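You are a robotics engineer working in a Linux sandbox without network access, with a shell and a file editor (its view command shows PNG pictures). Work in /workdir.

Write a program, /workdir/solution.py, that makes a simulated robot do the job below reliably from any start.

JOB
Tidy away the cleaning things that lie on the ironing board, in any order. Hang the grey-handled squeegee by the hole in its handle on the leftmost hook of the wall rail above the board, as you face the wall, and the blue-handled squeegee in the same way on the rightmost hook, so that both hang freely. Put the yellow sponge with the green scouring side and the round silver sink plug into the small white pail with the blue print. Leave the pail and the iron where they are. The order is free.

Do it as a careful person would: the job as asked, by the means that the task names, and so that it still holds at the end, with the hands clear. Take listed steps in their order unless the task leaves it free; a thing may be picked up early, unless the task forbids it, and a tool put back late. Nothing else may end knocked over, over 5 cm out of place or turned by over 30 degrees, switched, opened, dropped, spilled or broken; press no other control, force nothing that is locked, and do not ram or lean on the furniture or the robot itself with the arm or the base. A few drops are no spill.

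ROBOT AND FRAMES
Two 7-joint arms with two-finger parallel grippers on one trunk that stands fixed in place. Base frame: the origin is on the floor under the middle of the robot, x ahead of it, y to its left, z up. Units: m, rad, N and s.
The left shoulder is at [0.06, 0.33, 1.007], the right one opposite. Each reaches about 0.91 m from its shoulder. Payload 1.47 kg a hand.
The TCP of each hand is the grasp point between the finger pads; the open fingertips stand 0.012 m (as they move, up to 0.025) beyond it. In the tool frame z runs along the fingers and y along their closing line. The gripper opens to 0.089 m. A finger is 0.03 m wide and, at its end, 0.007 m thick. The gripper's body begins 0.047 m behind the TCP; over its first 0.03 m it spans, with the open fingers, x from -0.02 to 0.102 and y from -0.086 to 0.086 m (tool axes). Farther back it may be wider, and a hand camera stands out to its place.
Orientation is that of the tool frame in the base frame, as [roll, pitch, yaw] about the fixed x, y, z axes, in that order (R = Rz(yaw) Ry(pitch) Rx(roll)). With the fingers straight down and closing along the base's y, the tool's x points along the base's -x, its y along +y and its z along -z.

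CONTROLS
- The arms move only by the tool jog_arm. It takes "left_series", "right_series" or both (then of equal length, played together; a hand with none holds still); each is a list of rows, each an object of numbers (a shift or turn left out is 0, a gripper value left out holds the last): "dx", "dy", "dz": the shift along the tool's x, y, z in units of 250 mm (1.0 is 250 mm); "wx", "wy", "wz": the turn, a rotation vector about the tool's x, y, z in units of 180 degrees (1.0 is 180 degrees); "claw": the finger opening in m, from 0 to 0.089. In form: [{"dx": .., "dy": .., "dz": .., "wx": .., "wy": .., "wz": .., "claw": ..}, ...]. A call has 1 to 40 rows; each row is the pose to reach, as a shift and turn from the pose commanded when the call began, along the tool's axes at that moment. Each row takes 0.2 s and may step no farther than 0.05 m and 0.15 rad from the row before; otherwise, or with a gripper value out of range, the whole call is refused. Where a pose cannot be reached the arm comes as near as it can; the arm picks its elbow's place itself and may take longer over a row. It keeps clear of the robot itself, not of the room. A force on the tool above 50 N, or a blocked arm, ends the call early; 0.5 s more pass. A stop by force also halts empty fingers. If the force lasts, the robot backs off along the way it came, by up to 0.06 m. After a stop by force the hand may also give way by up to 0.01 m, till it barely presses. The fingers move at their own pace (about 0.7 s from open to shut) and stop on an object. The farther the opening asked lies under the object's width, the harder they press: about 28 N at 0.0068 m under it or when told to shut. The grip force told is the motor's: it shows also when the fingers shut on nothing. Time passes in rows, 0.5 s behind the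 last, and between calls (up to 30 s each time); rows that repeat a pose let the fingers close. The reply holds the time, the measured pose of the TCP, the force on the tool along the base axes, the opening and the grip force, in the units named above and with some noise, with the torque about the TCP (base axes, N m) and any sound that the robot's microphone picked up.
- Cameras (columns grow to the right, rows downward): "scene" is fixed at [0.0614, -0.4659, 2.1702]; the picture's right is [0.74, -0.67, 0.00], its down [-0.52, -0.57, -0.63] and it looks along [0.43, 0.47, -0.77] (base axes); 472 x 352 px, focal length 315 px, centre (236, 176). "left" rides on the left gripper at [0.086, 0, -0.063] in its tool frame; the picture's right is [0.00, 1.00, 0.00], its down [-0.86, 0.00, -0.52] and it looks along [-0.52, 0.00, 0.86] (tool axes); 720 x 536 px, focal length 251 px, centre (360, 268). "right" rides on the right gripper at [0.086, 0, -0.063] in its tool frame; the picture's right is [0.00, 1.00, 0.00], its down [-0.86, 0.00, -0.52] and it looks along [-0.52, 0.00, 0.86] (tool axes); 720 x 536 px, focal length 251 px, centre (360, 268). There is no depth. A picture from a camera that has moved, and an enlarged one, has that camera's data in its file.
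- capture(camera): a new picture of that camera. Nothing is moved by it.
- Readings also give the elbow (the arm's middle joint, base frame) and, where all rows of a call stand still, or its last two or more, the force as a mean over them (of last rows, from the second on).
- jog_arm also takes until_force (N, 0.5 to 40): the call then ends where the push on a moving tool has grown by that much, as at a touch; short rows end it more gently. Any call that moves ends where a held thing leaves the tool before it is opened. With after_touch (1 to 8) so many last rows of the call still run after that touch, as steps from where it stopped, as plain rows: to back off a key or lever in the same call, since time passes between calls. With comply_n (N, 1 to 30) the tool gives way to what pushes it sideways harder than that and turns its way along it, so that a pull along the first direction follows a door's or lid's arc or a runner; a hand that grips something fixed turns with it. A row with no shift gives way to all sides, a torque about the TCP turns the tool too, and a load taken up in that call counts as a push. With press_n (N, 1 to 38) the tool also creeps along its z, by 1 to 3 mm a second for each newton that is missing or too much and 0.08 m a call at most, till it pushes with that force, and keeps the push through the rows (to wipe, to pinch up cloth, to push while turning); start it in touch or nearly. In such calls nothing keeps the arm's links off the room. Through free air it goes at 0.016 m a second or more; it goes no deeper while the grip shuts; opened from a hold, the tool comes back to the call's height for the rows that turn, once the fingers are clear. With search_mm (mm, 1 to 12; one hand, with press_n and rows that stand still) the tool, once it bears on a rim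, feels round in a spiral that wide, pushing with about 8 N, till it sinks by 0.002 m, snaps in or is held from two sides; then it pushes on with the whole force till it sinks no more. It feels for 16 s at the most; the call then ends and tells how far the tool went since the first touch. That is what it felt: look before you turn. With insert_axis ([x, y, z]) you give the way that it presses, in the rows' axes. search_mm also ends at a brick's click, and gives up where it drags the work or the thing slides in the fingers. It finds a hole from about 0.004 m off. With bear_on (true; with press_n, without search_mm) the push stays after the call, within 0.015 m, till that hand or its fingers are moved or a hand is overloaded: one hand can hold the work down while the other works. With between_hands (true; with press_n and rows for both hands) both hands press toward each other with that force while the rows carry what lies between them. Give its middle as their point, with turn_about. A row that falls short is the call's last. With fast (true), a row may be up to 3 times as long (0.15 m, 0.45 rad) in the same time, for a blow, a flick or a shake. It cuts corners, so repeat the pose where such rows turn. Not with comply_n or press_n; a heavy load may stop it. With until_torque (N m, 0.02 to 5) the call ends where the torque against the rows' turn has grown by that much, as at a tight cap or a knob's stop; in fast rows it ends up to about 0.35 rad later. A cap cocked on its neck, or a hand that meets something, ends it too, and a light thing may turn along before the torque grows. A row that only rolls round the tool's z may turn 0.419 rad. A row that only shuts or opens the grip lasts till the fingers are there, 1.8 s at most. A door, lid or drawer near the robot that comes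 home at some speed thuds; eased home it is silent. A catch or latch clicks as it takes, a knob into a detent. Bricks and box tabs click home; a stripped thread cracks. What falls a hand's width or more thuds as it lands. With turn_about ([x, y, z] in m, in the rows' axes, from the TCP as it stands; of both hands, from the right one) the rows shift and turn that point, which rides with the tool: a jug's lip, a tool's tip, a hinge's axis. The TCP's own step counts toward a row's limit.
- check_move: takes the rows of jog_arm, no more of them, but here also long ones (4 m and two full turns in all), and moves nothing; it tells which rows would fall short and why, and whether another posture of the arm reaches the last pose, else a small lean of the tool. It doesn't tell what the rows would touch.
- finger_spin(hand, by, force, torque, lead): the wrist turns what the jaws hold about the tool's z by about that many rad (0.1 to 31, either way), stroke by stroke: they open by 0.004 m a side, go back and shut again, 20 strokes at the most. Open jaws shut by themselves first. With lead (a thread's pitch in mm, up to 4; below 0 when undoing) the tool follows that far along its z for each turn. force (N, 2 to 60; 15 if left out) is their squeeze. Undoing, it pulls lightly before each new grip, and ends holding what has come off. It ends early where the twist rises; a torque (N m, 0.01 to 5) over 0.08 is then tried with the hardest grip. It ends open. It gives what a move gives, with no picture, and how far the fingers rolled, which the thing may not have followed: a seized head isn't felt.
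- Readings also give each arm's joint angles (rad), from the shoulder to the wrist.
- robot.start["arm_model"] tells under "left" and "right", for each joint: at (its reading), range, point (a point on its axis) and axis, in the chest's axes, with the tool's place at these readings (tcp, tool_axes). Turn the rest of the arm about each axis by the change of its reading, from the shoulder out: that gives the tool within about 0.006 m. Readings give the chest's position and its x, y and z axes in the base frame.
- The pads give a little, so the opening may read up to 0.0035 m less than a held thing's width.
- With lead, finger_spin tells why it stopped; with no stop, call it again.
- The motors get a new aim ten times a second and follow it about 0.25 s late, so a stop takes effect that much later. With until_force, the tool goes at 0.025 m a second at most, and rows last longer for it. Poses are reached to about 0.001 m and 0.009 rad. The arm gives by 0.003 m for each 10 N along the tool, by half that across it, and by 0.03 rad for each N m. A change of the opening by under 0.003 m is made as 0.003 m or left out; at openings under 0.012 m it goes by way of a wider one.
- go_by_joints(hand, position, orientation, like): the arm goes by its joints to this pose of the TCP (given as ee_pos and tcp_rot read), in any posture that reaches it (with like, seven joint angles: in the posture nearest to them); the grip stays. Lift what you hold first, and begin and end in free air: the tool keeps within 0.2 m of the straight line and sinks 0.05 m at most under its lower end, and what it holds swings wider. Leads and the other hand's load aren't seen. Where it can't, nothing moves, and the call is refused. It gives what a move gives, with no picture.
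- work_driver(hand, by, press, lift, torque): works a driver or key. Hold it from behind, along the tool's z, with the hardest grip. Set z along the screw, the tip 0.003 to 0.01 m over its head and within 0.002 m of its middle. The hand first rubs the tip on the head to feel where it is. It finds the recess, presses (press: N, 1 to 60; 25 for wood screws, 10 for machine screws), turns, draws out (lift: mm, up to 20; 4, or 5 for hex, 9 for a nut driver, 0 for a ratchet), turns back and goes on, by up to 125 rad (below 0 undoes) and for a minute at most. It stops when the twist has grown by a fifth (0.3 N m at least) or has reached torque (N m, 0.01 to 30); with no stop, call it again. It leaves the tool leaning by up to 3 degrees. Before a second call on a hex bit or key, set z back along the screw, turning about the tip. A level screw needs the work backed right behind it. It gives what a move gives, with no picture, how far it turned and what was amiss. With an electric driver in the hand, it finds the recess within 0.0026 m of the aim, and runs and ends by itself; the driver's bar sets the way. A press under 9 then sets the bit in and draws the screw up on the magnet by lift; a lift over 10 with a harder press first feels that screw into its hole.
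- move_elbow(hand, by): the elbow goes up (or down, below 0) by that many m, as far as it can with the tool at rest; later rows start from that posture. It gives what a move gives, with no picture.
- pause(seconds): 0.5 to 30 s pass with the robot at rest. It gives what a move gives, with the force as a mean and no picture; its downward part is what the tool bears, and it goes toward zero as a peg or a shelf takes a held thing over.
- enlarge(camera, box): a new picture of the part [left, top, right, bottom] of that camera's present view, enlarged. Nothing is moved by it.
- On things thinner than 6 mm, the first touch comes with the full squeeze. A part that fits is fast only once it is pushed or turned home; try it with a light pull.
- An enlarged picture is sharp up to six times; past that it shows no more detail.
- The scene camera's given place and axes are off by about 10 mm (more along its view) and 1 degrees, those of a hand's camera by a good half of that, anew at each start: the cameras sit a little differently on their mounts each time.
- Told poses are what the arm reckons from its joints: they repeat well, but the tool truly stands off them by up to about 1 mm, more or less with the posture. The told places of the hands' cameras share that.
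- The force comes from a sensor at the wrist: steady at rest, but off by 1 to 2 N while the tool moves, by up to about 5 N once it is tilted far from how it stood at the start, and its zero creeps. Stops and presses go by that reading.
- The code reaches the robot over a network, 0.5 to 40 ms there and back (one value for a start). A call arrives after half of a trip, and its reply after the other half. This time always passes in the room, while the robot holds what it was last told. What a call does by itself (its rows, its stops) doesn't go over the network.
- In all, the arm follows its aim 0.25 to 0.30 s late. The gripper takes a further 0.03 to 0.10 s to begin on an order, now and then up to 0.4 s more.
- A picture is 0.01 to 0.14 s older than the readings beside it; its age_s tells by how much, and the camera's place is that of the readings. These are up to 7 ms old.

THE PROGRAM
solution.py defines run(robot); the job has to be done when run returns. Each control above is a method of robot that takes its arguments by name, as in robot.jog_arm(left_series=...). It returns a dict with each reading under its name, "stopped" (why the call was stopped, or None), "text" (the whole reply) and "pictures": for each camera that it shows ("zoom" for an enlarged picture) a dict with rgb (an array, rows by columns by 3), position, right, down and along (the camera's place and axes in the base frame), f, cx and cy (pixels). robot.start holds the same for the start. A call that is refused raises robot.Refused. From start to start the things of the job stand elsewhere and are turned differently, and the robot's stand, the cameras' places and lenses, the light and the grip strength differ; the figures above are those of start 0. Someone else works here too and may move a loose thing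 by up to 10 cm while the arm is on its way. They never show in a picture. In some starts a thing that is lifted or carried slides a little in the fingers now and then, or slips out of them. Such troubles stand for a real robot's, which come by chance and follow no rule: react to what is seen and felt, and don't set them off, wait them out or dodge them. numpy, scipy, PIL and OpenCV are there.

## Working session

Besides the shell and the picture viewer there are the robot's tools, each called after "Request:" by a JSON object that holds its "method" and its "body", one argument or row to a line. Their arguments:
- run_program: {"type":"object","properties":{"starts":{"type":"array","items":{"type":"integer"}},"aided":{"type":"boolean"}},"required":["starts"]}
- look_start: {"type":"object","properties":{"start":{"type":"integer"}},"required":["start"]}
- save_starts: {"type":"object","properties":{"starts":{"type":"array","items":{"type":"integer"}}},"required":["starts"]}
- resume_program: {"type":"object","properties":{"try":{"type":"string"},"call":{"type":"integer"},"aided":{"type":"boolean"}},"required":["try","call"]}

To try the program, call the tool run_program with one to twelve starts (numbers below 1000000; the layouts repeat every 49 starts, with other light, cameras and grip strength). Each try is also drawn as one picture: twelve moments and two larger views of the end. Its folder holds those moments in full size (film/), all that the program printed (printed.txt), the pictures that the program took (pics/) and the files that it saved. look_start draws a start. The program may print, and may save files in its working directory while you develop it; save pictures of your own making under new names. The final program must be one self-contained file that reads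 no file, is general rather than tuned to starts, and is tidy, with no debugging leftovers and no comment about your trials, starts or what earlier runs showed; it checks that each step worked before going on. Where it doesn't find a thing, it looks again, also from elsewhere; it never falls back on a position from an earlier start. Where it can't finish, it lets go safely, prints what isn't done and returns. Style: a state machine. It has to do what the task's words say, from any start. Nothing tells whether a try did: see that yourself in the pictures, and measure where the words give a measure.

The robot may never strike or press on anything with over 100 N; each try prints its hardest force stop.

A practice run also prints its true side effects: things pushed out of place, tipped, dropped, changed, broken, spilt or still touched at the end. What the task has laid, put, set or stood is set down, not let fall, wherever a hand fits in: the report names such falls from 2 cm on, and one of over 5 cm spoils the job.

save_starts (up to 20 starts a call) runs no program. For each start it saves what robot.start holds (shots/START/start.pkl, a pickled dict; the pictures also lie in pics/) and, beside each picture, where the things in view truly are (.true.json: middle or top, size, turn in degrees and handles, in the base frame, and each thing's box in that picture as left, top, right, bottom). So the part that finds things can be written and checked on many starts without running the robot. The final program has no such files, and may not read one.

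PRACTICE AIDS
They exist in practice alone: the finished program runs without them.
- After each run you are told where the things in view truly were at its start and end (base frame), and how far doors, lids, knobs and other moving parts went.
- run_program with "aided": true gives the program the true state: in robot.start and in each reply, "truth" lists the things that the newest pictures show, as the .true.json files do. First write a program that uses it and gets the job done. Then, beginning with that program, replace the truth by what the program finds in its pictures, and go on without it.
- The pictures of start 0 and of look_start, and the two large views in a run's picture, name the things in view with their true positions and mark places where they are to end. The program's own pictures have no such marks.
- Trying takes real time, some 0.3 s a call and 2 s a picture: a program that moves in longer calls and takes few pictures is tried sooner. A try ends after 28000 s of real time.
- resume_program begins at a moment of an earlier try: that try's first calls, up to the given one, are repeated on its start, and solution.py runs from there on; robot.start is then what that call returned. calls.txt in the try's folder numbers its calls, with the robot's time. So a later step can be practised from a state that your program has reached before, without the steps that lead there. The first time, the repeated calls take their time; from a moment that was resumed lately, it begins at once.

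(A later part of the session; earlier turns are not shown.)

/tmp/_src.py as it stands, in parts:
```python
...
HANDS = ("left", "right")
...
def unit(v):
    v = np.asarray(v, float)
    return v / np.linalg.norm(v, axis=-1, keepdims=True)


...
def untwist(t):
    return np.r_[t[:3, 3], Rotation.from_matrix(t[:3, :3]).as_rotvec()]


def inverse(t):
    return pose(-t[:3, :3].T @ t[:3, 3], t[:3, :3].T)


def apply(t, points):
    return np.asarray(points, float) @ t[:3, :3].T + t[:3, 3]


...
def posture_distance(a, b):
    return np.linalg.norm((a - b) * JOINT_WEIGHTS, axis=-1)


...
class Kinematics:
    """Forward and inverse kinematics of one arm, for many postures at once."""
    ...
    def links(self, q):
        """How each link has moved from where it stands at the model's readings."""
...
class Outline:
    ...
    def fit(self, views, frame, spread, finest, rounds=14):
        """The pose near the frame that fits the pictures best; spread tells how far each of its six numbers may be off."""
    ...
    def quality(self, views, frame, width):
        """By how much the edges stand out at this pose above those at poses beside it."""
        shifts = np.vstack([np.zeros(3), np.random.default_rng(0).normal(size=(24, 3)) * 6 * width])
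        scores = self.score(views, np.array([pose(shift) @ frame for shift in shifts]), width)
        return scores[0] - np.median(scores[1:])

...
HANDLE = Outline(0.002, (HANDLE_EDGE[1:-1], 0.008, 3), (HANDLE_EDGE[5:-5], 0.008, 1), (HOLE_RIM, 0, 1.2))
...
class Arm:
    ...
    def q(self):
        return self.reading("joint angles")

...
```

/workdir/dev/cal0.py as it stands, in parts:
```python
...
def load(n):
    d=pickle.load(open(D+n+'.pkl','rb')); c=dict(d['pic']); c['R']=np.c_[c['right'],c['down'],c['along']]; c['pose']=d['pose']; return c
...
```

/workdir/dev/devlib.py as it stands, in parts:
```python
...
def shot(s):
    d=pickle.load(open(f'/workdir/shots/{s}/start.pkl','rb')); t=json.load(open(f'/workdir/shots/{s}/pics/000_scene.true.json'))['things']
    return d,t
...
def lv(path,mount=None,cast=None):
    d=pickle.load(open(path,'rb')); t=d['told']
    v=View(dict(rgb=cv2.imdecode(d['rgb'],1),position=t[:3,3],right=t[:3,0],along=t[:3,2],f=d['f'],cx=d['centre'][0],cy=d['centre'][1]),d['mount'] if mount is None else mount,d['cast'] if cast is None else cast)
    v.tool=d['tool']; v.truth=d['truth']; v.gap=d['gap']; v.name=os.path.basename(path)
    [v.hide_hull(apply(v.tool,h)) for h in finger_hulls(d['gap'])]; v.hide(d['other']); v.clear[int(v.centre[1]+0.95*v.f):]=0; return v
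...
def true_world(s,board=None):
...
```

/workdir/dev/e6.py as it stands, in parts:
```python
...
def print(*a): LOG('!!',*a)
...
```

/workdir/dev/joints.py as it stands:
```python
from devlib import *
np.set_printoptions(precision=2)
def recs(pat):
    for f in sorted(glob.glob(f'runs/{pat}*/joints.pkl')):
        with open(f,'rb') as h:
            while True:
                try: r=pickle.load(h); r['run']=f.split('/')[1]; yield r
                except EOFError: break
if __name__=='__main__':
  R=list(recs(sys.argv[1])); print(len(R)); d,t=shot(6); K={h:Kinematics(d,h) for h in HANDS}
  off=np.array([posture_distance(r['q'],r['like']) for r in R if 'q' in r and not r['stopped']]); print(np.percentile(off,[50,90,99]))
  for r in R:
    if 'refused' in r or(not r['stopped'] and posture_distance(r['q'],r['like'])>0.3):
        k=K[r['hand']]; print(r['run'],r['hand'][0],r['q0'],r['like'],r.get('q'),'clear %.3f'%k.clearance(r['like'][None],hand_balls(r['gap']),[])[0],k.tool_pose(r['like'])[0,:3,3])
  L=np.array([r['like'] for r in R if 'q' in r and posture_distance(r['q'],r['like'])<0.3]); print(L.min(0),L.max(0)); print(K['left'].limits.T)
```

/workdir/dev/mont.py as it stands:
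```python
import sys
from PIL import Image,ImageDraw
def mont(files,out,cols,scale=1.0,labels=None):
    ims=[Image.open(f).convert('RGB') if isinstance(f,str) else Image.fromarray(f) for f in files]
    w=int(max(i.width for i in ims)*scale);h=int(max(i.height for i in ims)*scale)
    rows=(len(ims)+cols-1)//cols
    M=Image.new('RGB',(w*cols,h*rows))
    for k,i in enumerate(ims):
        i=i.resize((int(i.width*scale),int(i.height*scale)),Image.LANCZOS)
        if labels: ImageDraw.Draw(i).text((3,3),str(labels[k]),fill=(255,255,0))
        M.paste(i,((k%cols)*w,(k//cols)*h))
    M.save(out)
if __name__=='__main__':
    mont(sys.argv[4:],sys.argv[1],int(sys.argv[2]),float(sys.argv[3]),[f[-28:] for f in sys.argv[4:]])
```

```bash
cd /workdir && cat > dev/joints4.py <<'E'
from joints import *
R=[r for r in recs('02[67]') if not r.get('stopped')]; d,t=shot(6); K={h:Kinematics(d,h) for h in HANDS}
F=[]
for r in R:
    k=K[r['hand']]; q=r['like']; L=k.links(q[None])[0]; el=apply(L[2],k.points[3])-k.shoulder; wr=apply(L[4],k.points[5])-k.shoulder; s=1 if r['hand']=='left' else -1
    n=unit(wr); up=unit(Z-n*n[2]); e=el-n*(el@n); sw=np.degrees(np.arctan2(s*e@np.cross(up,n),e@up))
    off=posture_distance(r['q'],q) if 'q' in r else 9
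    if 'q' in r:
        L2=k.links(r['q'][None])[0]; el2=apply(L2[2],k.points[3])-k.shoulder; de=np.linalg.norm(el2-el)
    else: de=-1; el2=el
    F.append((off,de,sw,el[0],s*el[1],el[2],*q,*(el2-el)*[1,s,1]))
F=np.array(F); bad=(F[:,1]>0.04)|(F[:,0]>1.5)
for j,nm in((2,'swivel'),(3,'el x'),(4,'el out'),(5,'el z')):
    e=np.linspace(F[:,j].min(),F[:,j].max()+1e-6,13); b=np.digitize(F[:,j],e)-1
    print(nm,' '.join('%.2f:%d/%d'%(e[k],bad[b==k].sum(),(b==k).sum()) for k in range(12)))
print(F[bad][np.argsort(-F[bad,0])][:,[0,1,2,3,4,5,9,10,11,13,14,15]][:16])
E
python dev/joints4.py
```

```text
swivel -176.92:0/4 -147.87:0/6 -118.83:0/6 -89.79:5/45 -60.74:1/149 -31.70:1/567 -2.66:7/1077 26.39:2/544 55.43:18/292 84.47:5/145 113.52:4/44 142.56:0/15
el x -0.30:2/34 -0.25:5/88 -0.21:9/203 -0.16:8/293 -0.12:10/453 -0.08:2/455 -0.03:4/485 0.01:1/522 0.06:1/230 0.10:1/93 0.14:0/30 0.19:0/8
el out -0.25:0/2 -0.21:0/22 -0.16:2/70 -0.12:1/152 -0.07:5/301 -0.03:2/518 0.01:5/595 0.06:5/473 0.10:4/304 0.15:6/260 0.19:6/154 0.24:7/43
el z 0.01:1/2 0.04:0/6 0.06:0/20 0.08:1/11 0.11:4/28 0.13:5/55 0.16:8/81 0.18:7/160 0.20:7/230 0.23:2/342 0.25:2/566 0.27:6/1393
[[  9.    -1.     6.98  -0.08   0.04   0.28   1.81  -1.3   -0.24   0.    -0.     0.  ]
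 [  9.    -1.     5.38  -0.08   0.04   0.28   1.82  -1.23  -0.25   0.    -0.     0.  ]
 [  9.    -1.    20.66  -0.1   -0.02   0.28   2.61   1.52   1.87   0.    -0.     0.  ]
 [  9.    -1.    -0.43   0.04  -0.03   0.29   1.73   1.82   1.87   0.     0.     0.  ]
 [  4.75   0.2   21.52  -0.07  -0.01   0.29   1.68   1.89   1.42   0.01   0.19  -0.06]
 [  4.22   0.3  -22.89  -0.09  -0.07   0.28   2.43  -0.52  -1.13   0.19   0.23  -0.05]
 [  2.42   0.3  106.47  -0.01   0.28   0.1    2.02   0.79  -0.18  -0.08  -0.23   0.18]
 [  1.75   0.18  82.18  -0.12   0.23   0.14   1.79  -1.17   0.15   0.1   -0.1    0.12]
 [  1.34   0.15 121.84  -0.24   0.09   0.15   1.42   0.58   1.3    0.07  -0.1    0.09]
 [  1.17   0.17 -64.66  -0.25  -0.04   0.16   2.48   1.33  -0.08   0.09   0.12   0.08]
 [  1.15   0.16  64.09  -0.17   0.15   0.19   2.13  -1.15  -0.66   0.08  -0.11   0.09]
 [  1.07   0.16  83.07   0.06   0.25   0.15   2.05  -0.07   0.82  -0.09  -0.09   0.1 ]
 [  1.05   0.14  92.43  -0.02   0.25   0.17   1.41  -0.05   1.79  -0.01  -0.1    0.09]
 [  1.02   0.19 -89.63  -0.29   0.05   0.03   2.86   0.31   1.18   0.09   0.16   0.04]
 [  0.95   0.13 116.25  -0.13   0.21   0.16   1.47  -0.86   1.91  -0.03  -0.1    0.07]
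 [  0.91   0.12 -61.73  -0.2   -0.09   0.2    2.14  -1.43   0.04   0.06   0.09   0.06]]
```

```bash
cd /workdir && cat > dev/t_handle.py <<'E'
from devlib import *
def zooms():
    for s in(30,6,19):
        w=pickle.load(open(f'runs/027_start{s}/world.pkl','rb')); tw=true_world(s)
        for f in sorted(glob.glob(f'runs/027_start{s}/v*zoom*.pkl')):
            v=lv(f); k=2 if 'grey' in f else 3; v.guess=w['frames'][k]; v.true=tw.things[k].frame; v.s=s; v.bz=w['board'][2,3]; yield v
if __name__=='__main__':
  V=list(zooms())
  for g in range(0,len(V),3):
    vs=V[g:g+3]; v=vs[-1]
    m=HANDLE.fit(vs,v.guess,[0.002,0.002,0.002,0,0,0.01],0.0003,18)
    f=HANDLE.fit([v],m,[0.003,0.0015,0.003,0.01,0.04,0.01],0.0003,18)
    print(v.s,v.name[5:-4],'bz %.4f'%v.bz,'multi-true',(untwist(inverse(v.true)@m)[:3]*1e3).round(1),'mono-multi',(untwist(inverse(m)@f)*1e3).round(1),'cam',(apply(inverse(m),v.eye)*1e3).round(0),'q %.2f'%HANDLE.quality([v],f,0.0003))
E
python dev/t_handle.py
```

```text
30 zoomgrey_left bz 0.8789 multi-true [ 0.6 -0.3  0.5] mono-multi [ -3.1   0.3   3.9   5.   61.  -20. ] cam [-67.   4. 114.] q 0.38
30 zoomblue_right bz 0.8789 multi-true [ 1.5  0.5 -1. ] mono-multi [ 0.4  0.  -0.8  2.9  0.3  0.2] cam [-72.   3. 130.] q 0.43
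30 zoomblue_right bz 0.8789 multi-true [ 1.2  0.3 -0.4] mono-multi [-0.   0.  -0.1  4.1 21.2 -1.5] cam [-109.    3.  126.] q 0.45
6 zoomgrey_left bz 0.8790 multi-true [ 0.9 -0.8  0.3] mono-multi [ 0.1 -0.  -0.3  1.1  2.7  0.7] cam [-69.   3. 123.] q 0.40
6 zoomblue_right bz 0.8790 multi-true [ 1.  -0.7 -0.3] mono-multi [  0.6   0.1  -0.9   4.8 -13.6  -0.8] cam [-70. -11. 124.] q 0.44
6 zoomblue_right bz 0.8790 multi-true [ 0.9 -0.5 -0.2] mono-multi [ 0.3 -0.  -0.4  0.8 13.8  0.5] cam [-106.  -11.  121.] q 0.45
19 zoomgrey_left bz 0.8794 multi-true [0.7 0.7 1.5] mono-multi [-3.   0.3  3.5  1.2 71.8 13.9] cam [-67.   2. 118.] q 0.39
19 zoomblue_left bz 0.8794 multi-true [0.2 0.5 0.6] mono-multi [ 0.3  0.2 -0.4  3.3 -6.8 -0.1] cam [-69.   2. 118.] q 0.44
19 zoomblue_right bz 0.8794 multi-true [-0.7  0.4  1.5] mono-multi [ 0.7  0.  -1.1  2.2  0.7 -1.8] cam [-64.  -1. 121.] q 0.39
```

```bash
cd /workdir && ls && ls dev runs && wc -l p*.py parts/*.py 2>/dev/null; cat dev/mk.sh
```

```text
dev
parts
pics
runs
shots
solution.py
start0
view
dev:
aview.py
base1.py
boards.pkl
cal0.py
cal1.py
devlib.py
e1.py
e2.py
e3.py
e3_head.py
e4.py
e5.py
e6.py
ed.py
exp_common.py
fakerun.py
grid.py
gview.py
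hkprof.py
joints.py
joints2.py
joints3.py
joints4.py
kin0.py
kin1.py
lib0.py
meas1.py
meas2.py
meas3.py
meas4.py
meas5.py
mk.sh
mont.py
mounts.py
nulltest.py
ortho1.py
peek.py
peek2.py
reach.py
summ.py
t1.py
t10.py
t2.py
t3.py
t4.py
t5.py
t6.py
t7.py
t8.py
t9.py
t_board.py
t_calsim.py
t_handle.py
t_plan.py
t_plug.py
t_plug2.py
t_room.py
trace.py
v2.py
vh.py
vs.py
vv.py

runs:
004_start0
005_start22
006_start22
006_start39
007_start22
008_start39
009_start39
010_start39
011_start39
012_start39
013_start39
014_start39
015_start39
016_start39
017_start39
018_start39
019_start39
020_start18
020_start19
020_start23
020_start30
020_start41
020_start8
021_start39
021_start6
022_start39
023_start18
023_start30
023_start39
023_start6
024_start6
025_start6
026_start18
026_start30
026_start39
026_start6
027_start19
027_start30
027_start6
  136 parts/p1_geometry.py
  160 parts/p2_arm.py
  117 parts/p3_camera.py
  117 parts/p4_outlines.py
  103 parts/p5_shapes.py
  283 parts/p6_motion.py
  171 parts/p7_world.py
  138 parts/p8_plans.py
  488 parts/p9_job.py
 1713 total
#!/bin/bash
# experiment build: parts + tracing + optional script
cd /workdir; cat parts/p[1-9]*.py dev/trace.py $1 > solution.py
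```

```bash
cd /workdir && cat parts/p1_geometry.py parts/p2_arm.py parts/p3_camera.py
```

```text
import collections
import itertools

import cv2
import numpy as np
from scipy.optimize import least_squares
from scipy.spatial.transform import Rotation

X, Y, Z = np.eye(3)
HANDS = ("left", "right")


class Trouble(Exception):
    """A step did not work; the state machine decides what comes next."""


# ---------------------------------------------------------------- geometry

def unit(v):
    v = np.asarray(v, float)
    return v / np.linalg.norm(v, axis=-1, keepdims=True)


def heading(angle):
    return np.array([np.cos(angle), np.sin(angle), 0.0])


def pose(position=(0, 0, 0), axes=None):
    t = np.eye(4)
    t[:3, 3] = position
    if axes is not None:
        t[:3, :3] = axes
    return t


def turn(vector):
    return pose(axes=Rotation.from_rotvec(vector).as_matrix())


def twist(six):
    """The pose with this shift (first three numbers) and rotation vector (last three); also for many at once."""
    six = np.asarray(six, float)
    t = np.zeros(six.shape[:-1] + (4, 4))
    t[..., :3, :3] = Rotation.from_rotvec(six[..., 3:]).as_matrix()
    t[..., :3, 3], t[..., 3, 3] = six[..., :3], 1
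    return t


def untwist(t):
    return np.r_[t[:3, 3], Rotation.from_matrix(t[:3, :3]).as_rotvec()]


def inverse(t):
    return pose(-t[:3, :3].T @ t[:3, 3], t[:3, :3].T)


def apply(t, points):
    return np.asarray(points, float) @ t[:3, :3].T + t[:3, 3]


def axes_from(z, x):
    """Axes with this z, and with x as near to the given x as it can be."""
    z = unit(z)
    x = unit(x - z * np.dot(x, z))
    return np.c_[x, np.cross(z, x), z]


def between(a, b, step, angle_step):
    """Poses from a (left out) to b, no farther apart than the steps."""
    six = untwist(inverse(a) @ b)
    count = int(max(1, np.ceil(np.linalg.norm(six[:3]) / step), np.ceil(np.linalg.norm(six[3:]) / angle_step)))
    return [a @ twist(six * k / count) for k in range(1, count + 1)]


def level(position, angle):
    """The pose at this position that is turned only about the vertical."""
    return pose(position) @ turn(angle * Z)


def bearing(t):
    return float(np.arctan2(t[1, 0], t[0, 0]))


def ring(radius, height, count=24):
    """A closed, level polygon round the z axis."""
    angles = np.linspace(0, 2 * np.pi, count + 1)
    return np.c_[radius * np.cos(angles), radius * np.sin(angles), np.full(count + 1, height)]


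def chain(a, b, radius, count):
    """Balls (x, y, z, radius) in a row from a to b."""
    return np.c_[np.linspace(a, b, count), np.full(count, radius)]


def moved_balls(t, balls):
    return np.c_[apply(t, balls[:, :3]), balls[:, 3]]


class Box:
    def __init__(self, frame, low, high):
        self.to_box = inverse(frame @ pose(np.add(low, high) / 2))
        self.half = np.subtract(high, low) / 2

    def distance(self, points):
        d = np.abs(apply(self.to_box, points)) - self.half
        return np.linalg.norm(np.maximum(d, 0), axis=-1) + np.minimum(d.max(-1), 0)


class Column:
    """An upright cylinder that reaches down to the floor; with an inner radius it is hollow."""

    def __init__(self, centre, radius, top, inner=None):
        self.centre, self.top = np.array(centre[:2]), top
        self.middle = 0 if inner is None else (radius + inner) / 2
        self.half = radius - self.middle

    def distance(self, points):
        out = np.abs(np.linalg.norm(points[..., :2] - self.centre, axis=-1) - self.middle) - self.half
        up = points[..., 2] - self.top
        return np.hypot(np.maximum(out, 0), np.maximum(up, 0)) + np.minimum(np.maximum(out, up), 0)


class Balls:
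    def __init__(self, balls):
        self.centres, self.radii = balls[:, :3], balls[:, 3]

    def distance(self, points):
        square = (points ** 2).sum(-1)[..., None] - 2 * points @ self.centres.T + (self.centres ** 2).sum(-1)
        return (np.sqrt(np.maximum(square, 0)) - self.radii).min(-1)


class Touchable:
    """An obstacle that the hand and its load are meant to come close to: only the arm has to keep off it."""

    def __init__(self, obstacle):
        self.distance = obstacle.distance


# ---------------------------------------------------------------- the arms' shape and kinematics

# Balls that cover the left arm's links with all joints at zero, from the shoulder. The right arm is its mirror image.
LINK_BALLS = [
    (1, chain([0, -0.085, 0], [0, -0.085, 0.11], 0.056, 3)),
    (1, chain([0, -0.035, 0.14], [0, 0, 0.17], 0.056, 2)),
    (2, chain([0.025, -0.02, 0.23], [0.0525, -0.045, 0.293], 0.055, 2)),
    (3, chain([0.0525, 0.02, 0.293], [0.0525, 0.085, 0.293], 0.054, 2)),
    (3, chain([0.02, 0.078, 0.335], [-0.012, 0.065, 0.375], 0.054, 2)),
    (3, chain([-0.025, 0, 0.37], [-0.025, 0, 0.46], 0.054, 3)),
    (4, chain([-0.025, 0.03, 0.51], [-0.025, 0.065, 0.555], 0.042, 2)),
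    (4, chain([-0.025, 0.07, 0.595], [-0.025, 0.07, 0.6355], 0.044, 2)),
    (5, chain([-0.025, -0.02, 0.6355], [-0.025, 0.02, 0.6355], 0.047, 2)),
    (5, chain([-0.063, 0, 0.625], [-0.101, 0, 0.61], 0.051, 2)),
    (5, chain([-0.101, 0, 0.66], [-0.101, 0, 0.715], 0.044, 2)),
]
SHOULDER_BALLS = 2
LINK_MARGIN = 0.025
JOINT_WEIGHTS = np.array([1.4, 1.4, 1.1, 1.0, 0.7, 0.7, 0.35])
WRIST_BEHIND_TCP, WRIST_OFFSET, WRIST_REACH = 0.2466, 0.076, 0.646
STRETCHED = 0.40
BENT = np.array([-9, -9, -9, STRETCHED + 0.3, -9, -9, -9])
SEED_RANGE = np.array([[-2.5, 2.5], [-1.4, 1.4], [-2.5, 2.5], [0.9, 2.0], [-2.8, 2.8], [-1.2, 2.4], [-2.8, 2.8]])
OPEN = 0.089
NO_LOAD = np.zeros((0, 4))
ROBOT_BODY = [Column([0.06, 0.33], 0.07, 0.98), Column([0.06, -0.33], 0.07, 0.98), Column([-0.12, 0], 0.035, 1.55),
              Box(np.eye(4), [-0.2, -0.1, 1.49], [0.04, 0.1, 1.66])]


def posture_distance(a, b):
    return np.linalg.norm((a - b) * JOINT_WEIGHTS, axis=-1)


def finger_reach(gap):
    """How far the fingertips stand beyond the TCP at this opening."""
    return float(np.interp(gap, [0, 0.02, 0.04, 0.06, 0.075, OPEN], [0.025, 0.025, 0.0238, 0.0208, 0.017, 0.012]))


def hand_balls(gap):
    """Balls that cover the gripper and its camera, in the tool frame."""
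    half, tip = gap / 2, finger_reach(gap)
    knuckle = np.array([0, np.interp(gap, [0, 0.06, OPEN], [0.043, 0.066, 0.074]), -0.044 - 0.3 * gap])
    side = np.vstack([
        chain([-0.009, half + 0.003, tip - 0.008], [0.009, half + 0.003, tip - 0.008], 0.008, 2),
        chain([0, half + 0.005, tip - 0.025], [0, half + 0.008, tip - 0.044], 0.014, 2),
        chain(knuckle / 2 + [0, half / 2 + 0.004, tip / 2 - 0.022], knuckle, 0.013, 2),
        chain([0, 0.024, -0.078], [0, 0.012, -0.125], 0.038, 2)])
    return np.vstack([side, side * [1, -1, 1, 1],
                      [[-0.04, 0, -0.105, 0.028], [0.058, 0, -0.11, 0.014], [0.094, 0, -0.078, 0.026]]])


def finger_hulls(gap):
    """Sets of points that enclose the fingers and their levers as the hand's camera sees them, in the tool frame."""
    half, tip = gap / 2, finger_reach(gap)
    finger = [(half - 0.0005, tip + 0.001), (half + 0.009, tip + 0.001), (half + 0.016, tip - 0.04), (half - 0.0005, tip - 0.045)]
    lever = [(half + 0.005, tip - 0.04), (half + 0.018, tip - 0.035), (half + 0.035, -0.07), (0.008 + 0.3 * half, -0.07)]
    return [np.array([[x, side * y, z] for x in (-0.016, 0.016) for y, z in part]) for part in (finger, lever) for side in (1, -1)]


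class Kinematics:
    """Forward and inverse kinematics of one arm, for many postures at once."""

    def __init__(self, start, hand):
        model = start["arm_model"][hand]
        chest = pose(start["chest position"], np.array(start["chest axes"]).T)
        self.rest = np.array(model["at"])
        self.limits = np.array(model["range"])
        self.points = apply(chest, model["point"])
        self.axes = unit(model["axis"]) @ chest[:3, :3].T
        tool_axes = np.array(model["tool_axes"])
        self.tool = chest @ pose(model["tcp"], axes_from(tool_axes[2], tool_axes[0]))
        self.shoulder = self.points[0]
        self.cross = [np.cross(np.eye(3), axis) for axis in self.axes]
        upright = self.links(np.zeros((1, 7)))[0]
        mirror = [1, 1 if hand == "left" else -1, 1, 1]
        self.balls = [(link, moved_balls(inverse(upright[link]) @ pose(self.shoulder), balls * mirror))
                      for link, balls in LINK_BALLS]
        self.ball_link = np.concatenate([np.full(len(balls), link) for link, balls in self.balls])
        self.ball_radius = np.concatenate([balls[:, 3] for _, balls in self.balls])

    def links(self, q):
        """How each link has moved from where it stands at the model's readings."""
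        out = np.zeros((len(q), 7, 4, 4))
        step, total = np.tile(np.eye(4), (len(q), 1, 1)), np.eye(4)
        for i, k in enumerate(self.cross):
            angle = (q[:, i] - self.rest[i])[:, None, None]
            step[:, :3, :3] = np.eye(3) + np.sin(angle) * k + (1 - np.cos(angle)) * (k @ k)
            step[:, :3, 3] = self.points[i] - step[:, :3, :3] @ self.points[i]
            out[:, i] = total = total @ step
        return out

    def tool_pose(self, q):
        return self.links(np.atleast_2d(q))[:, 6] @ self.tool

    def solve(self, targets, q, rounds, margin):
        """Least joint motion from each posture to its target; also tells which ones got there."""
        for left in range(rounds, -1, -1):
            links = self.links(q)
            tool = links[:, 6] @ self.tool
            spin = np.cross(tool[:, :3, :3], targets[..., :3, :3], axis=-2).sum(-1) / 2
            error = np.c_[targets[..., :3, 3] - tool[:, :3, 3], 0.3 * spin]
            miss = np.linalg.norm(error, axis=1)
            if not left or miss.max() < 2e-4:
                break
            axes = np.einsum("nijk,ik->nij", links[:, :, :3, :3], self.axes)
            points = np.einsum("nijk,ik->nij", links[:, :, :3, :3], self.points) + links[:, :, :3, 3]
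            jacobian = np.concatenate([np.cross(axes, tool[:, None, :3, 3] - points), 0.3 * axes], 2)
            square = jacobian.transpose(0, 2, 1) @ jacobian + 2e-4 * np.eye(6)
            step = (jacobian @ np.linalg.solve(square, error[..., None]))[..., 0]
            step /= np.maximum(1, np.abs(step).max(1) / 0.5)[:, None]
            q = np.clip(q + step, self.limits[:, 0] + margin, self.limits[:, 1] - margin)
        aligned = (tool[:, :3, :3] * targets[..., :3, :3]).sum((1, 2)) > 2
        return q, (miss < 1e-3) & aligned

    def within_reach(self, tools):
        """Whether the wrist, with its sideways offset turned to the shoulder, is near enough for these tool poses."""
        wrist = tools[..., :3, 3] - WRIST_BEHIND_TCP * tools[..., :3, 2] - self.shoulder
        along = (wrist * tools[..., :3, 2]).sum(-1)
        across = np.linalg.norm(np.cross(wrist, tools[..., :3, 2]), axis=-1)
        return np.hypot(across - WRIST_OFFSET, along) < WRIST_REACH

    def link_points(self, links):
        return np.concatenate([balls[:, :3] @ links[:, link, :3, :3].transpose(0, 2, 1) + links[:, link, None, :3, 3]
                               for link, balls in self.balls], 1)

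    def body(self, q, tool_balls):
        """All the balls of the arm, the hand and its load in one posture."""
        links = self.links(np.atleast_2d(q))
        return np.vstack([np.c_[self.link_points(links)[0], self.ball_radius],
                          moved_balls(links[0, 6] @ self.tool, tool_balls)])

    def clearance(self, q, tool_balls, obstacles):
        """The room that is left round arm, hand and load in each posture."""
        links = self.links(q)
        tool = links[:, 6] @ self.tool
        arm = self.link_points(links)
        hand = tool_balls[:, :3] @ tool[:, :3, :3].transpose(0, 2, 1) + tool[:, None, :3, 3]
        points = np.concatenate([arm, hand], 1)
        radius = np.r_[self.ball_radius + LINK_MARGIN, tool_balls[:, 3]]
        room = np.full(len(q), 1.0)
        for obstacle in obstacles:
            part = slice(SHOULDER_BALLS, len(self.ball_radius) if isinstance(obstacle, Touchable) else None)
            room = np.minimum(room, (obstacle.distance(points[:, part]) - radius[part]).min(1))
        outer = np.r_[self.ball_link >= 3, np.ones(len(tool_balls), bool)]
        for part in ROBOT_BODY:
            room = np.minimum(room, (part.distance(points[:, outer]) - radius[outer]).min(1))
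        for near, far in ((self.ball_link <= 3, np.r_[self.ball_link < 0, np.ones(len(tool_balls), bool)]),
                          (self.ball_link <= 1, np.r_[self.ball_link >= 4, np.zeros(len(tool_balls), bool)])):
            a, b = arm[:, near], points[:, far]
            square = (a ** 2).sum(-1)[:, :, None] - 2 * a @ b.transpose(0, 2, 1) + (b ** 2).sum(-1)[:, None]
            gaps = np.sqrt(np.maximum(square, 0)) - self.ball_radius[near, None] - radius[far]
            room = np.minimum(room, gaps.min((1, 2)) - 0.01)
        return room

    def slack(self, q):
        """How far each posture is from the joints' ends and from a stretched elbow."""
        ends = np.minimum(q - self.limits[:, 0], self.limits[:, 1] - q).min(-1)
        return np.minimum(ends, q[..., 3] - STRETCHED)


# ---------------------------------------------------------------- cameras

class View:
    """A picture with its camera.

    `mount` corrects the told pose of the camera, in its own axes; `cast` is the tint in which it sees grey.
    """

    def __init__(self, picture, mount, cast):
        self.rgb, self.cast = picture["rgb"], cast
        self.told = pose(picture["position"], axes_from(picture["along"], np.asarray(picture["right"], float)))
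        self.f, self.centre = picture["f"], np.array([picture["cx"], picture["cy"]], float)
        self.size = np.array(self.rgb.shape[1::-1])
        self.clear = np.ones(self.rgb.shape[:2], np.uint8)
        self.blurred = {}
        self.remount(mount)

    def remount(self, mount):
        self.pose = self.told @ twist(mount)
        self.eye = self.pose[:3, 3]
        return self

    def depth(self, points):
        return (points - self.eye) @ self.pose[:3, 2]

    def project(self, points):
        local = (np.asarray(points) - self.eye) @ self.pose[:3, :3]
        return self.centre + self.f * local[..., :2] / np.maximum(local[..., 2:], 1e-4)

    def rays(self, pixels):
        flat = (np.asarray(pixels, float) - self.centre) / self.f
        return unit(np.concatenate([flat, np.ones_like(flat[..., :1])], -1) @ self.pose[:3, :3].T)

    def on_plane(self, pixels, height):
        rays = self.rays(pixels)
        return self.eye + rays * ((height - self.eye[2]) / rays[..., 2:])

    def hide_hull(self, points):
        """Marks what these points enclose in the picture as unseen."""
        pixels = np.clip(self.project(points), -2e4, 2e4).astype(np.int32)
        cv2.fillConvexPoly(self.clear, cv2.convexHull(pixels), 0)

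    def hide(self, balls):
        for ball in balls[self.depth(balls[:, :3]) > balls[:, 3]]:
            self.hide_hull(ball[:3] + ring(ball[3] + 0.002, 0, 12) @ axes_from(ball[:3] - self.eye, self.pose[:3, 1]).T)
        return self

    def sample(self, image, pixels, border=cv2.BORDER_REPLICATE):
        grid = (np.clip(pixels, -10, 1e4) - 0.5).astype(np.float32).reshape(-1, *pixels.shape[-2:])
        values = cv2.remap(image, grid, None, cv2.INTER_LINEAR, borderMode=border)
        return values.reshape(pixels.shape[:-1] + image.shape[2:])

    def sees(self, pixels):
        return self.sample(self.clear, pixels, cv2.BORDER_CONSTANT) > 0

    def shades(self, sigma):
        """The logarithm of the blurred colours: its steps do not depend on the brightness of the light."""
        level = int(np.clip(round(2 * np.log2(sigma)), -2, 8))
        if level not in self.blurred:
            self.blurred[level] = np.log(blur(self.rgb.astype(np.float32), 2 ** (level / 2)) + 12)
        return self.blurred[level]

    def tint(self, points):
        """Above zero where the picture is yellow or green at these points, below it where blue; NaN where unseen."""
        pixels = self.project(points)
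        shades = self.sample(self.shades(1), pixels)
        return np.where(self.sees(pixels), shades[..., 1] - shades[..., 2] - self.cast, np.nan)


def plane_grid(frame, low, high, cell):
    """Points of the frame's xy plane; rows run along its x and columns along its y."""
    x, y = np.meshgrid(np.arange(low[0], high[0], cell), np.arange(low[1], high[1], cell), indexing="ij")
    return apply(frame, np.stack([x, y, np.zeros_like(x)], -1))


def blur(image, sigma):
    return cv2.GaussianBlur(image, (0, 0), sigma)


def peak(scores):
    """Row and column of the best score, to a fraction of a cell; None where it lies on the border."""
    i, j = np.unravel_index(scores.argmax(), scores.shape)
    if not (0 < i < scores.shape[0] - 1 and 0 < j < scores.shape[1] - 1):
        return None
    return np.array([k + (a - c) / min(2 * (a + c - 2 * b), -1e-9)
                     for k, (a, b, c) in ((i, scores[i - 1:i + 2, j]), (j, scores[i, j - 1:j + 2]))])


def fabric_matches(views, patch_frame, search):
    """Pixels at which pairs of views show the same speck of the board's cover."""
    cell, half = 0.001, 16
    grid = plane_grid(patch_frame, [-0.19, -0.22], [0.19, 0.22], cell)
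    maps = []
    for view in views:
        pixels = view.project(grid)
        flat = view.sample(view.shades(0.5).mean(-1), pixels)
        maps.append(np.clip(blur(flat, 0.8) - blur(flat, 3), -0.035, 0.035) * view.sees(pixels))
    spots = list(itertools.product(*(range(half + search, cells - half - search, 24) for cells in grid.shape[:2])))
    matches = []
    for a, b in itertools.combinations(range(len(views)), 2):
        found = []
        for i, j in spots:
            patch = maps[a][i - half:i + half + 1, j - half:j + half + 1]
            if patch.std() < 1e-3 or (patch == 0).any() or (np.abs(patch) > 0.0349).mean() > 0.05:
                continue
            reach = half + search
            scores = cv2.matchTemplate(maps[b][i - reach:i + reach + 1, j - reach:j + reach + 1], patch,
                                       cv2.TM_CCOEFF_NORMED)
            best = peak(scores)
            if best is not None and scores.max() > 0.5:
                found.append([grid[i, j], grid[i, j] + patch_frame[:3, :2] @ (best - search) * cell])
        if found:
            found = np.array(found)
            matches.append((a, b, views[a].project(found[:, 0]), views[b].project(found[:, 1])))
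    return matches
```

```bash
cd /workdir && cat parts/p4_outlines.py parts/p5_shapes.py
```

```text
# ---------------------------------------------------------------- finding a known shape by its edges

class Outline:
    """The edges of a thing in its own frame, given as (corners, bulge, weight) for each line.

    A line with a bulge runs inside a rounded part, whose silhouette is seen that far to its right.
    """

    def __init__(self, step, *lines):
        points, tangents, bulges, weights = [], [], [], []
        for corners, bulge, weight in lines:
            corners = np.asarray(corners, float)
            runs = np.diff(corners, axis=0)
            along = np.r_[0, np.cumsum(np.linalg.norm(runs, axis=1))]
            count = max(int(along[-1] / step), len(runs))
            at = (np.arange(count) + 0.5) * along[-1] / count
            points.append(np.stack([np.interp(at, along, column) for column in corners.T], 1))
            tangents.append(unit(runs)[np.searchsorted(along, at) - 1])
            bulges.append(np.full(count, bulge))
            weights.append(np.full(count, weight / count))
        self.points, self.tangents = np.vstack(points), np.vstack(tangents)
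        self.bulges, self.weights = np.concatenate(bulges), np.concatenate(weights)
        self.weights /= self.weights.sum()

    def edges(self, view, frames, width):
        """For each pose and point: how surely the picture has an edge there (0 to 1), and whether it is in view."""
        axes = frames[:, :3, :3].transpose(0, 2, 1)
        points = self.points @ axes + frames[:, None, :3, 3]
        side = unit(np.cross(points - view.eye, self.tangents @ axes))
        scale = view.f / max(np.median(view.depth(points[0])), 0.05)
        width = max(width, 0.8 / scale)
        image = view.shades(0.6 * width * scale)
        outer, inner = (view.project(points + side * (self.bulges[:, None] + offset)) for offset in (width, -width))
        step = np.linalg.norm(view.sample(image, outer) - view.sample(image, inner), axis=-1)
        return step / (step + EDGE_STEP), view.sees(outer) & view.sees(inner)

    def score(self, views, frames, width):
        sure, seen = np.array([self.edges(view, frames, width) for view in views]).transpose(1, 0, 2, 3)
        share = seen / np.maximum(seen.sum(0), 1)
        return ((sure * share).sum(0) + UNSEEN_EDGE * ~seen.any(0)) @ self.weights

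    def fit(self, views, frame, spread, finest, rounds=14):
        """The pose near the frame that fits the pictures best; spread tells how far each of its six numbers may be off."""
        random = np.random.default_rng(0)
        spread = np.asarray(spread, float)
        widths = np.geomspace(max(0.3 * spread[:3].max(), finest), finest, rounds - 4)
        mean, cover = np.zeros(6), np.eye(6)
        for width in np.r_[widths, [finest] * 4]:
            trials = mean + random.normal(size=(180, 6)) @ np.linalg.cholesky(cover + 1e-9 * np.eye(6)).T
            trials[0] = mean
            scores = self.score(views, frame @ twist(trials * spread), width) - 0.002 * (trials ** 2).sum(1)
            best = trials[np.argsort(-scores)[:18]]
            mean = np.average(best, axis=0, weights=0.8 ** np.arange(18))
            cover = 0.25 * cover + 0.9 * np.cov(best.T)
        return frame @ twist(mean * spread)

    def quality(self, views, frame, width):
        """By how much the edges stand out at this pose above those at poses beside it."""
        shifts = np.vstack([np.zeros(3), np.random.default_rng(0).normal(size=(24, 3)) * 6 * width])
        scores = self.score(views, np.array([pose(shift) @ frame for shift in shifts]), width)
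        return scores[0] - np.median(scores[1:])

    def share_seen(self, views, frame):
        return np.any([self.edges(view, frame[None], 0)[1][0] for view in views], 0) @ self.weights

    def seek(self, views, plane, low, high, cell, angles, count, lay=np.eye(4)):
        """Likely poses with their scores, the best first, in this part of the plane and turned by one of the angles.

        `lay` is the thing's pose on the plane before it is shifted and turned.
        """
        tangents = self.tangents @ lay[:3, :3].T
        bulges = np.where(self.bulges > 0, np.maximum(self.bulges, cell), 0)
        flat = apply(lay, self.points) + bulges[:, None] * unit(np.cross(tangents, Z) + 1e-9)
        rim = int(np.linalg.norm(flat[:, :2], axis=1).max() / cell) + 2
        height = self.weights @ flat[:, 2]
        grid = plane_grid(plane @ pose(height * Z), np.subtract(low, rim * cell), np.add(high, rim * cell), cell)
        maps = edge_maps(views, grid, cell)
        rows, columns = np.subtract(grid.shape[:2], 2 * rim)
        scores = np.zeros((len(angles), rows, columns), np.float32)
        for total, angle in zip(scores, angles):
            cells = np.round(apply(turn(angle * Z), flat)[:, :2] / cell).astype(int) + rim
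            runs = np.round((np.arctan2(tangents[:, 1], tangents[:, 0]) + angle) / np.pi * 8).astype(int) % 8
            for (i, j), run, weight in zip(cells, runs, self.weights):
                total += np.float32(weight) * maps[run, i:i + rows, j:j + columns]
        found = []
        for _ in range(count):
            k, i, j = np.unravel_index(scores.argmax(), scores.shape)
            found.append((scores[k, i, j], plane @ level([low[0] + i * cell, low[1] + j * cell, 0], angles[k]) @ lay))
            alike = np.cos(np.asarray(angles) - angles[k]) > 0.9
            scores[alike, max(i - 6, 0):i + 7, max(j - 6, 0):j + 7] = -1
        return found


EDGE_STEP = 0.15
UNSEEN_EDGE = 0.2


def edge_maps(views, grid, cell):
    """For eight directions: how surely an edge runs that way at each point of the grid."""
    total, weights = np.zeros((8,) + grid.shape[:2], np.float32), np.full(grid.shape[:2], 1e-3, np.float32)
    for view in views:
        pixels = view.project(grid)
        distance = np.linalg.norm(grid - view.eye, axis=-1)
        seen = cv2.erode(view.sees(pixels).astype(np.uint8), np.ones((3, 3)))
        if not seen.any():
            continue
        flat = view.sample(view.shades(0.45 * cell * view.f / np.median(distance[seen > 0])), pixels)
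        down, across = (cv2.Sobel(flat, -1, dx, dy) / 4 for dx, dy in ((0, 1), (1, 0)))
        steps = np.array([np.linalg.norm(across * np.cos(a) - down * np.sin(a), axis=-1)
                          for a in np.arange(8) * np.pi / 8])
        sure = steps / (steps + EDGE_STEP)
        weight = (seen / distance ** 2).astype(np.float32)
        total += weight * (sure - 0.7 * np.roll(sure, 4, 0))
        weights += weight
    return total / weights


# ---------------------------------------------------------------- the shapes of the things

def mirrored(half):
    """A line and its mirror image across the x axis, joined."""
    half = np.array(half, float)
    return np.vstack([half * [1, -1, 1], half[::-1]])


# The board's frame: on its top, at the middle of its square end; x points to the wall and y to the left.
BOARD_HEIGHT_GUESS = 0.88
BOARD_ALONG = np.array([0, 0.008, 0.03, 0.72, 0.80, 0.90, 1.0, 1.08, 1.107, 1.117])
BOARD_HALF_WIDTH = np.array([0.16, 0.181, 0.189, 0.189, 0.175, 0.136, 0.093, 0.058, 0.04, 0.015])
BOARD = Outline(0.02, (np.c_[np.r_[BOARD_HALF_WIDTH, -BOARD_HALF_WIDTH[::-1], BOARD_HALF_WIDTH[0]],
                             -np.r_[BOARD_ALONG, BOARD_ALONG[::-1], 0], np.full(21, -0.004)], 0, 1))

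# A squeegee's frame: in the middle of its hole; x points away from the blade and z along the hole.
SQUEEGEE_HEIGHT = 0.014
HANDLE_EDGE = mirrored([[-0.108, 0.005, -0.002], [-0.08, 0.0058, -0.001], [-0.06, 0.0065, 0], [-0.04, 0.0066, 0],
                        [-0.02, 0.0062, 0], [0.0, 0.0054, 0], [0.003, 0.0049, 0], [0.0053, 0.0034, 0], [0.0066, 0.0012, 0]])
HOLE_RIM = ring(0.0043, 0.009, 12)
BLADE_EDGES = [(np.array(line) * [1, side, 1], 0, weight) for side in (1, -1) for line, weight in (
    ([[-0.168, 0, -0.007], [-0.168, 0.123, -0.007]], 1), ([[-0.1465, 0, -0.003], [-0.1465, 0.123, -0.003]], 1),
    ([[-0.1305, 0.03, -0.01], [-0.1305, 0.123, -0.01]], 0.4), ([[-0.166, 0.123, -0.007], [-0.136, 0.123, -0.005]], 0.7))]
SQUEEGEE = Outline(0.007, (HANDLE_EDGE, 0.008, 3), (HOLE_RIM, 0, 0.8), *BLADE_EDGES)

HANDLE = Outline(0.002, (HANDLE_EDGE[1:-1], 0.008, 3), (HANDLE_EDGE[5:-5], 0.008, 1), (HOLE_RIM, 0, 1.2))

# Plug, sponge and pail have their frames under their middles.
PLUG_HEIGHT = 0.027
PLUG = Outline(0.005, (ring(0.0335, 0.004), 0, 3), (ring(0.0272, 0.007), 0, 1.2), (ring(0.006, 0.022, 12), 0.004, 1))
PAIL_RADIUS, PAIL_HEIGHT, PAIL_FLOOR, PAIL_TAPER = 0.081, 0.115, 0.004, 0.087
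PAIL = Outline(0.006, (ring(PAIL_RADIUS, PAIL_HEIGHT), 0, 1))
SPONGE_SIZE = np.array([0.095, 0.065, 0.032])

# A hook's frame: in the middle of its bow; x points to the wall and y to the left. The rail's is its leftmost hook's.
HOOK_COUNT, HOOK_SPACING, WALL_BEHIND_HOOK = 6, 0.1, 0.07
RAIL_LENGTH = (HOOK_COUNT - 1) * HOOK_SPACING
HOOK_WIRE = np.array([[-0.015, 0, 0.0173], [-0.0148, 0, 0.005], [-0.0127, 0, 0.0005], [-0.008, 0, -0.0017],
                      [0.007, 0, -0.0017], [0.0118, 0, 0.0005], [0.0138, 0, 0.005], [0.0138, 0, 0.046]])
HOOK_TIP = HOOK_WIRE[0]
SHANK = np.linspace([0.0138, 0, 0.003], [0.0138, 0, 0.06], 8)
BAR = np.array([[0.023, 0.04, 0.054], [0.023, -RAIL_LENGTH - 0.04, 0.054]])


def wire(corners, radius, weight):
    return [(corners, radius, weight / 2), (corners[::-1], radius, weight / 2)]


HOOK = Outline(0.0015, *wire(HOOK_WIRE[:4], 0.0017, 3), *wire(HOOK_WIRE[3:], 0.0017, 3),
               (HOOK_TIP + np.outer([-0.001, 0.001], Y), 0, 0.6))
RAIL = Outline(0.012, *wire(BAR, 0.006, 2),
               *(line for k in range(HOOK_COUNT) for line in wire(SHANK - k * HOOK_SPACING * Y, 0.0017, 1)))


# A grip: the tool's pose in the thing's frame, and the openings before it, at the thing's sides and when squeezing.
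Grip = collections.namedtuple("Grip", "pose opening width squeeze cost")
DOWN = pose(axes=np.diag([1.0, -1, -1]))
FINGER_HALF_WIDTH, PAD_BEHIND_TIP = 0.015, 0.008


def leaning(lean):
    """Fingers down, then leant so that they point toward x and the camera's side comes up."""
    return turn(-np.radians(lean) * Y) @ DOWN


def make_grip(along, floor, lean, spin, width, squeeze, cost):
    """The pads close at this place along x, and the fingertips' lowest corners stay at the floor's height."""
    up = floor + FINGER_HALF_WIDTH * abs(np.sin(np.radians(lean))) + PAD_BEHIND_TIP * np.cos(np.radians(lean))
    tool = level([along, 0, up], np.radians(spin)) @ leaning(lean) @ pose((PAD_BEHIND_TIP - finger_reach(width)) * Z)
    return Grip(tool, min(width + 0.024, OPEN), width, squeeze, cost)


# A way in which a thing may lie: `lay` is its pose on the board, `marks` are points that show its colour.
Shape = collections.namedtuple("Shape", "outline lay angles marks balls grips")

HANDLE_WIDTH, HANDLE_FLOOR = 0.029, 0.003 - SQUEEGEE_HEIGHT
HANGING_GRIPS = [make_grip(along, HANDLE_FLOOR, lean, 0, HANDLE_WIDTH, 0, cost)
                 for along, lean, cost in ((-0.065, 48, 0.1), (-0.07, 54, 0), (-0.076, 60, 0.1), (-0.085, 66, 0.4))]
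SQUEEGEE_SHAPE = Shape(
    SQUEEGEE, pose(SQUEEGEE_HEIGHT * Z), np.radians(np.arange(0, 360, 4)), np.linspace([-0.02, 0, 0.009], [-0.1, 0, 0.007], 9),
    np.vstack([chain([0, 0, 0], [-0.12, 0, -0.002], 0.015, 8), chain([-0.149, -0.11, -0.006], [-0.149, 0.11, -0.006], 0.02, 10)]),
    [make_grip(-0.088, HANDLE_FLOOR, lean, spin, HANDLE_WIDTH, 0, abs(lean) / 100)
     for lean in (-35, -18, 0, 18, 35, 52) for spin in (0, 180)])
PAIL_SHAPE = Shape(PAIL, np.eye(4), [0], ring(0.07, PAIL_HEIGHT, 8), np.array([[0, 0, 0, PAIL_RADIUS - 0.01]]), [])
PLUG_SHAPE = Shape(PLUG, np.eye(4), [0], ring(0.02, 0.01, 8), np.c_[ring(0.021, 0.013, 8), np.full(9, 0.013)],
                   [make_grip(0, 0.013, lean, spin, 0.02, 0, cost)
                    for lean, cost in ((18, 0), (30, 0.5)) for spin in range(0, 360, 30)])


def sponge_shape(size):
    corners = np.array([[1, 1, 2], [-1, 1, 2], [-1, -1, 2], [1, -1, 2], [1, 1, 2]]) * size / 2
    spots = [np.linspace(0.016 - side / 2, side / 2 - 0.016, int(side / 0.02)) for side in size]
    balls = np.array([[x, y, z + size[2] / 2, 0.017] for x, y, z in itertools.product(*spots)])
    grips = [make_grip(-back * size[0] * np.cos(np.radians(spin)), size[2] - 0.02, lean, spin, size[1], size[1] - 0.015,
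                       abs(lean) / 80 + back)
             for lean, back in ((0, 0), (12, 0), (-12, 0), (25, 0), (25, 0.25), (40, 0.25), (55, 0.25)) for spin in (0, 180)]
    return Shape(Outline(0.005, (corners - 0.002 * Z, 0, 1)), np.eye(4), np.radians(np.arange(0, 180, 5)),
                 corners * [0.7, 0.6, 1], balls, grips)


SPONGE_SHAPES = [sponge_shape(SPONGE_SIZE[order]) for order in ([0, 1, 2], [0, 2, 1], [1, 2, 0])]
```

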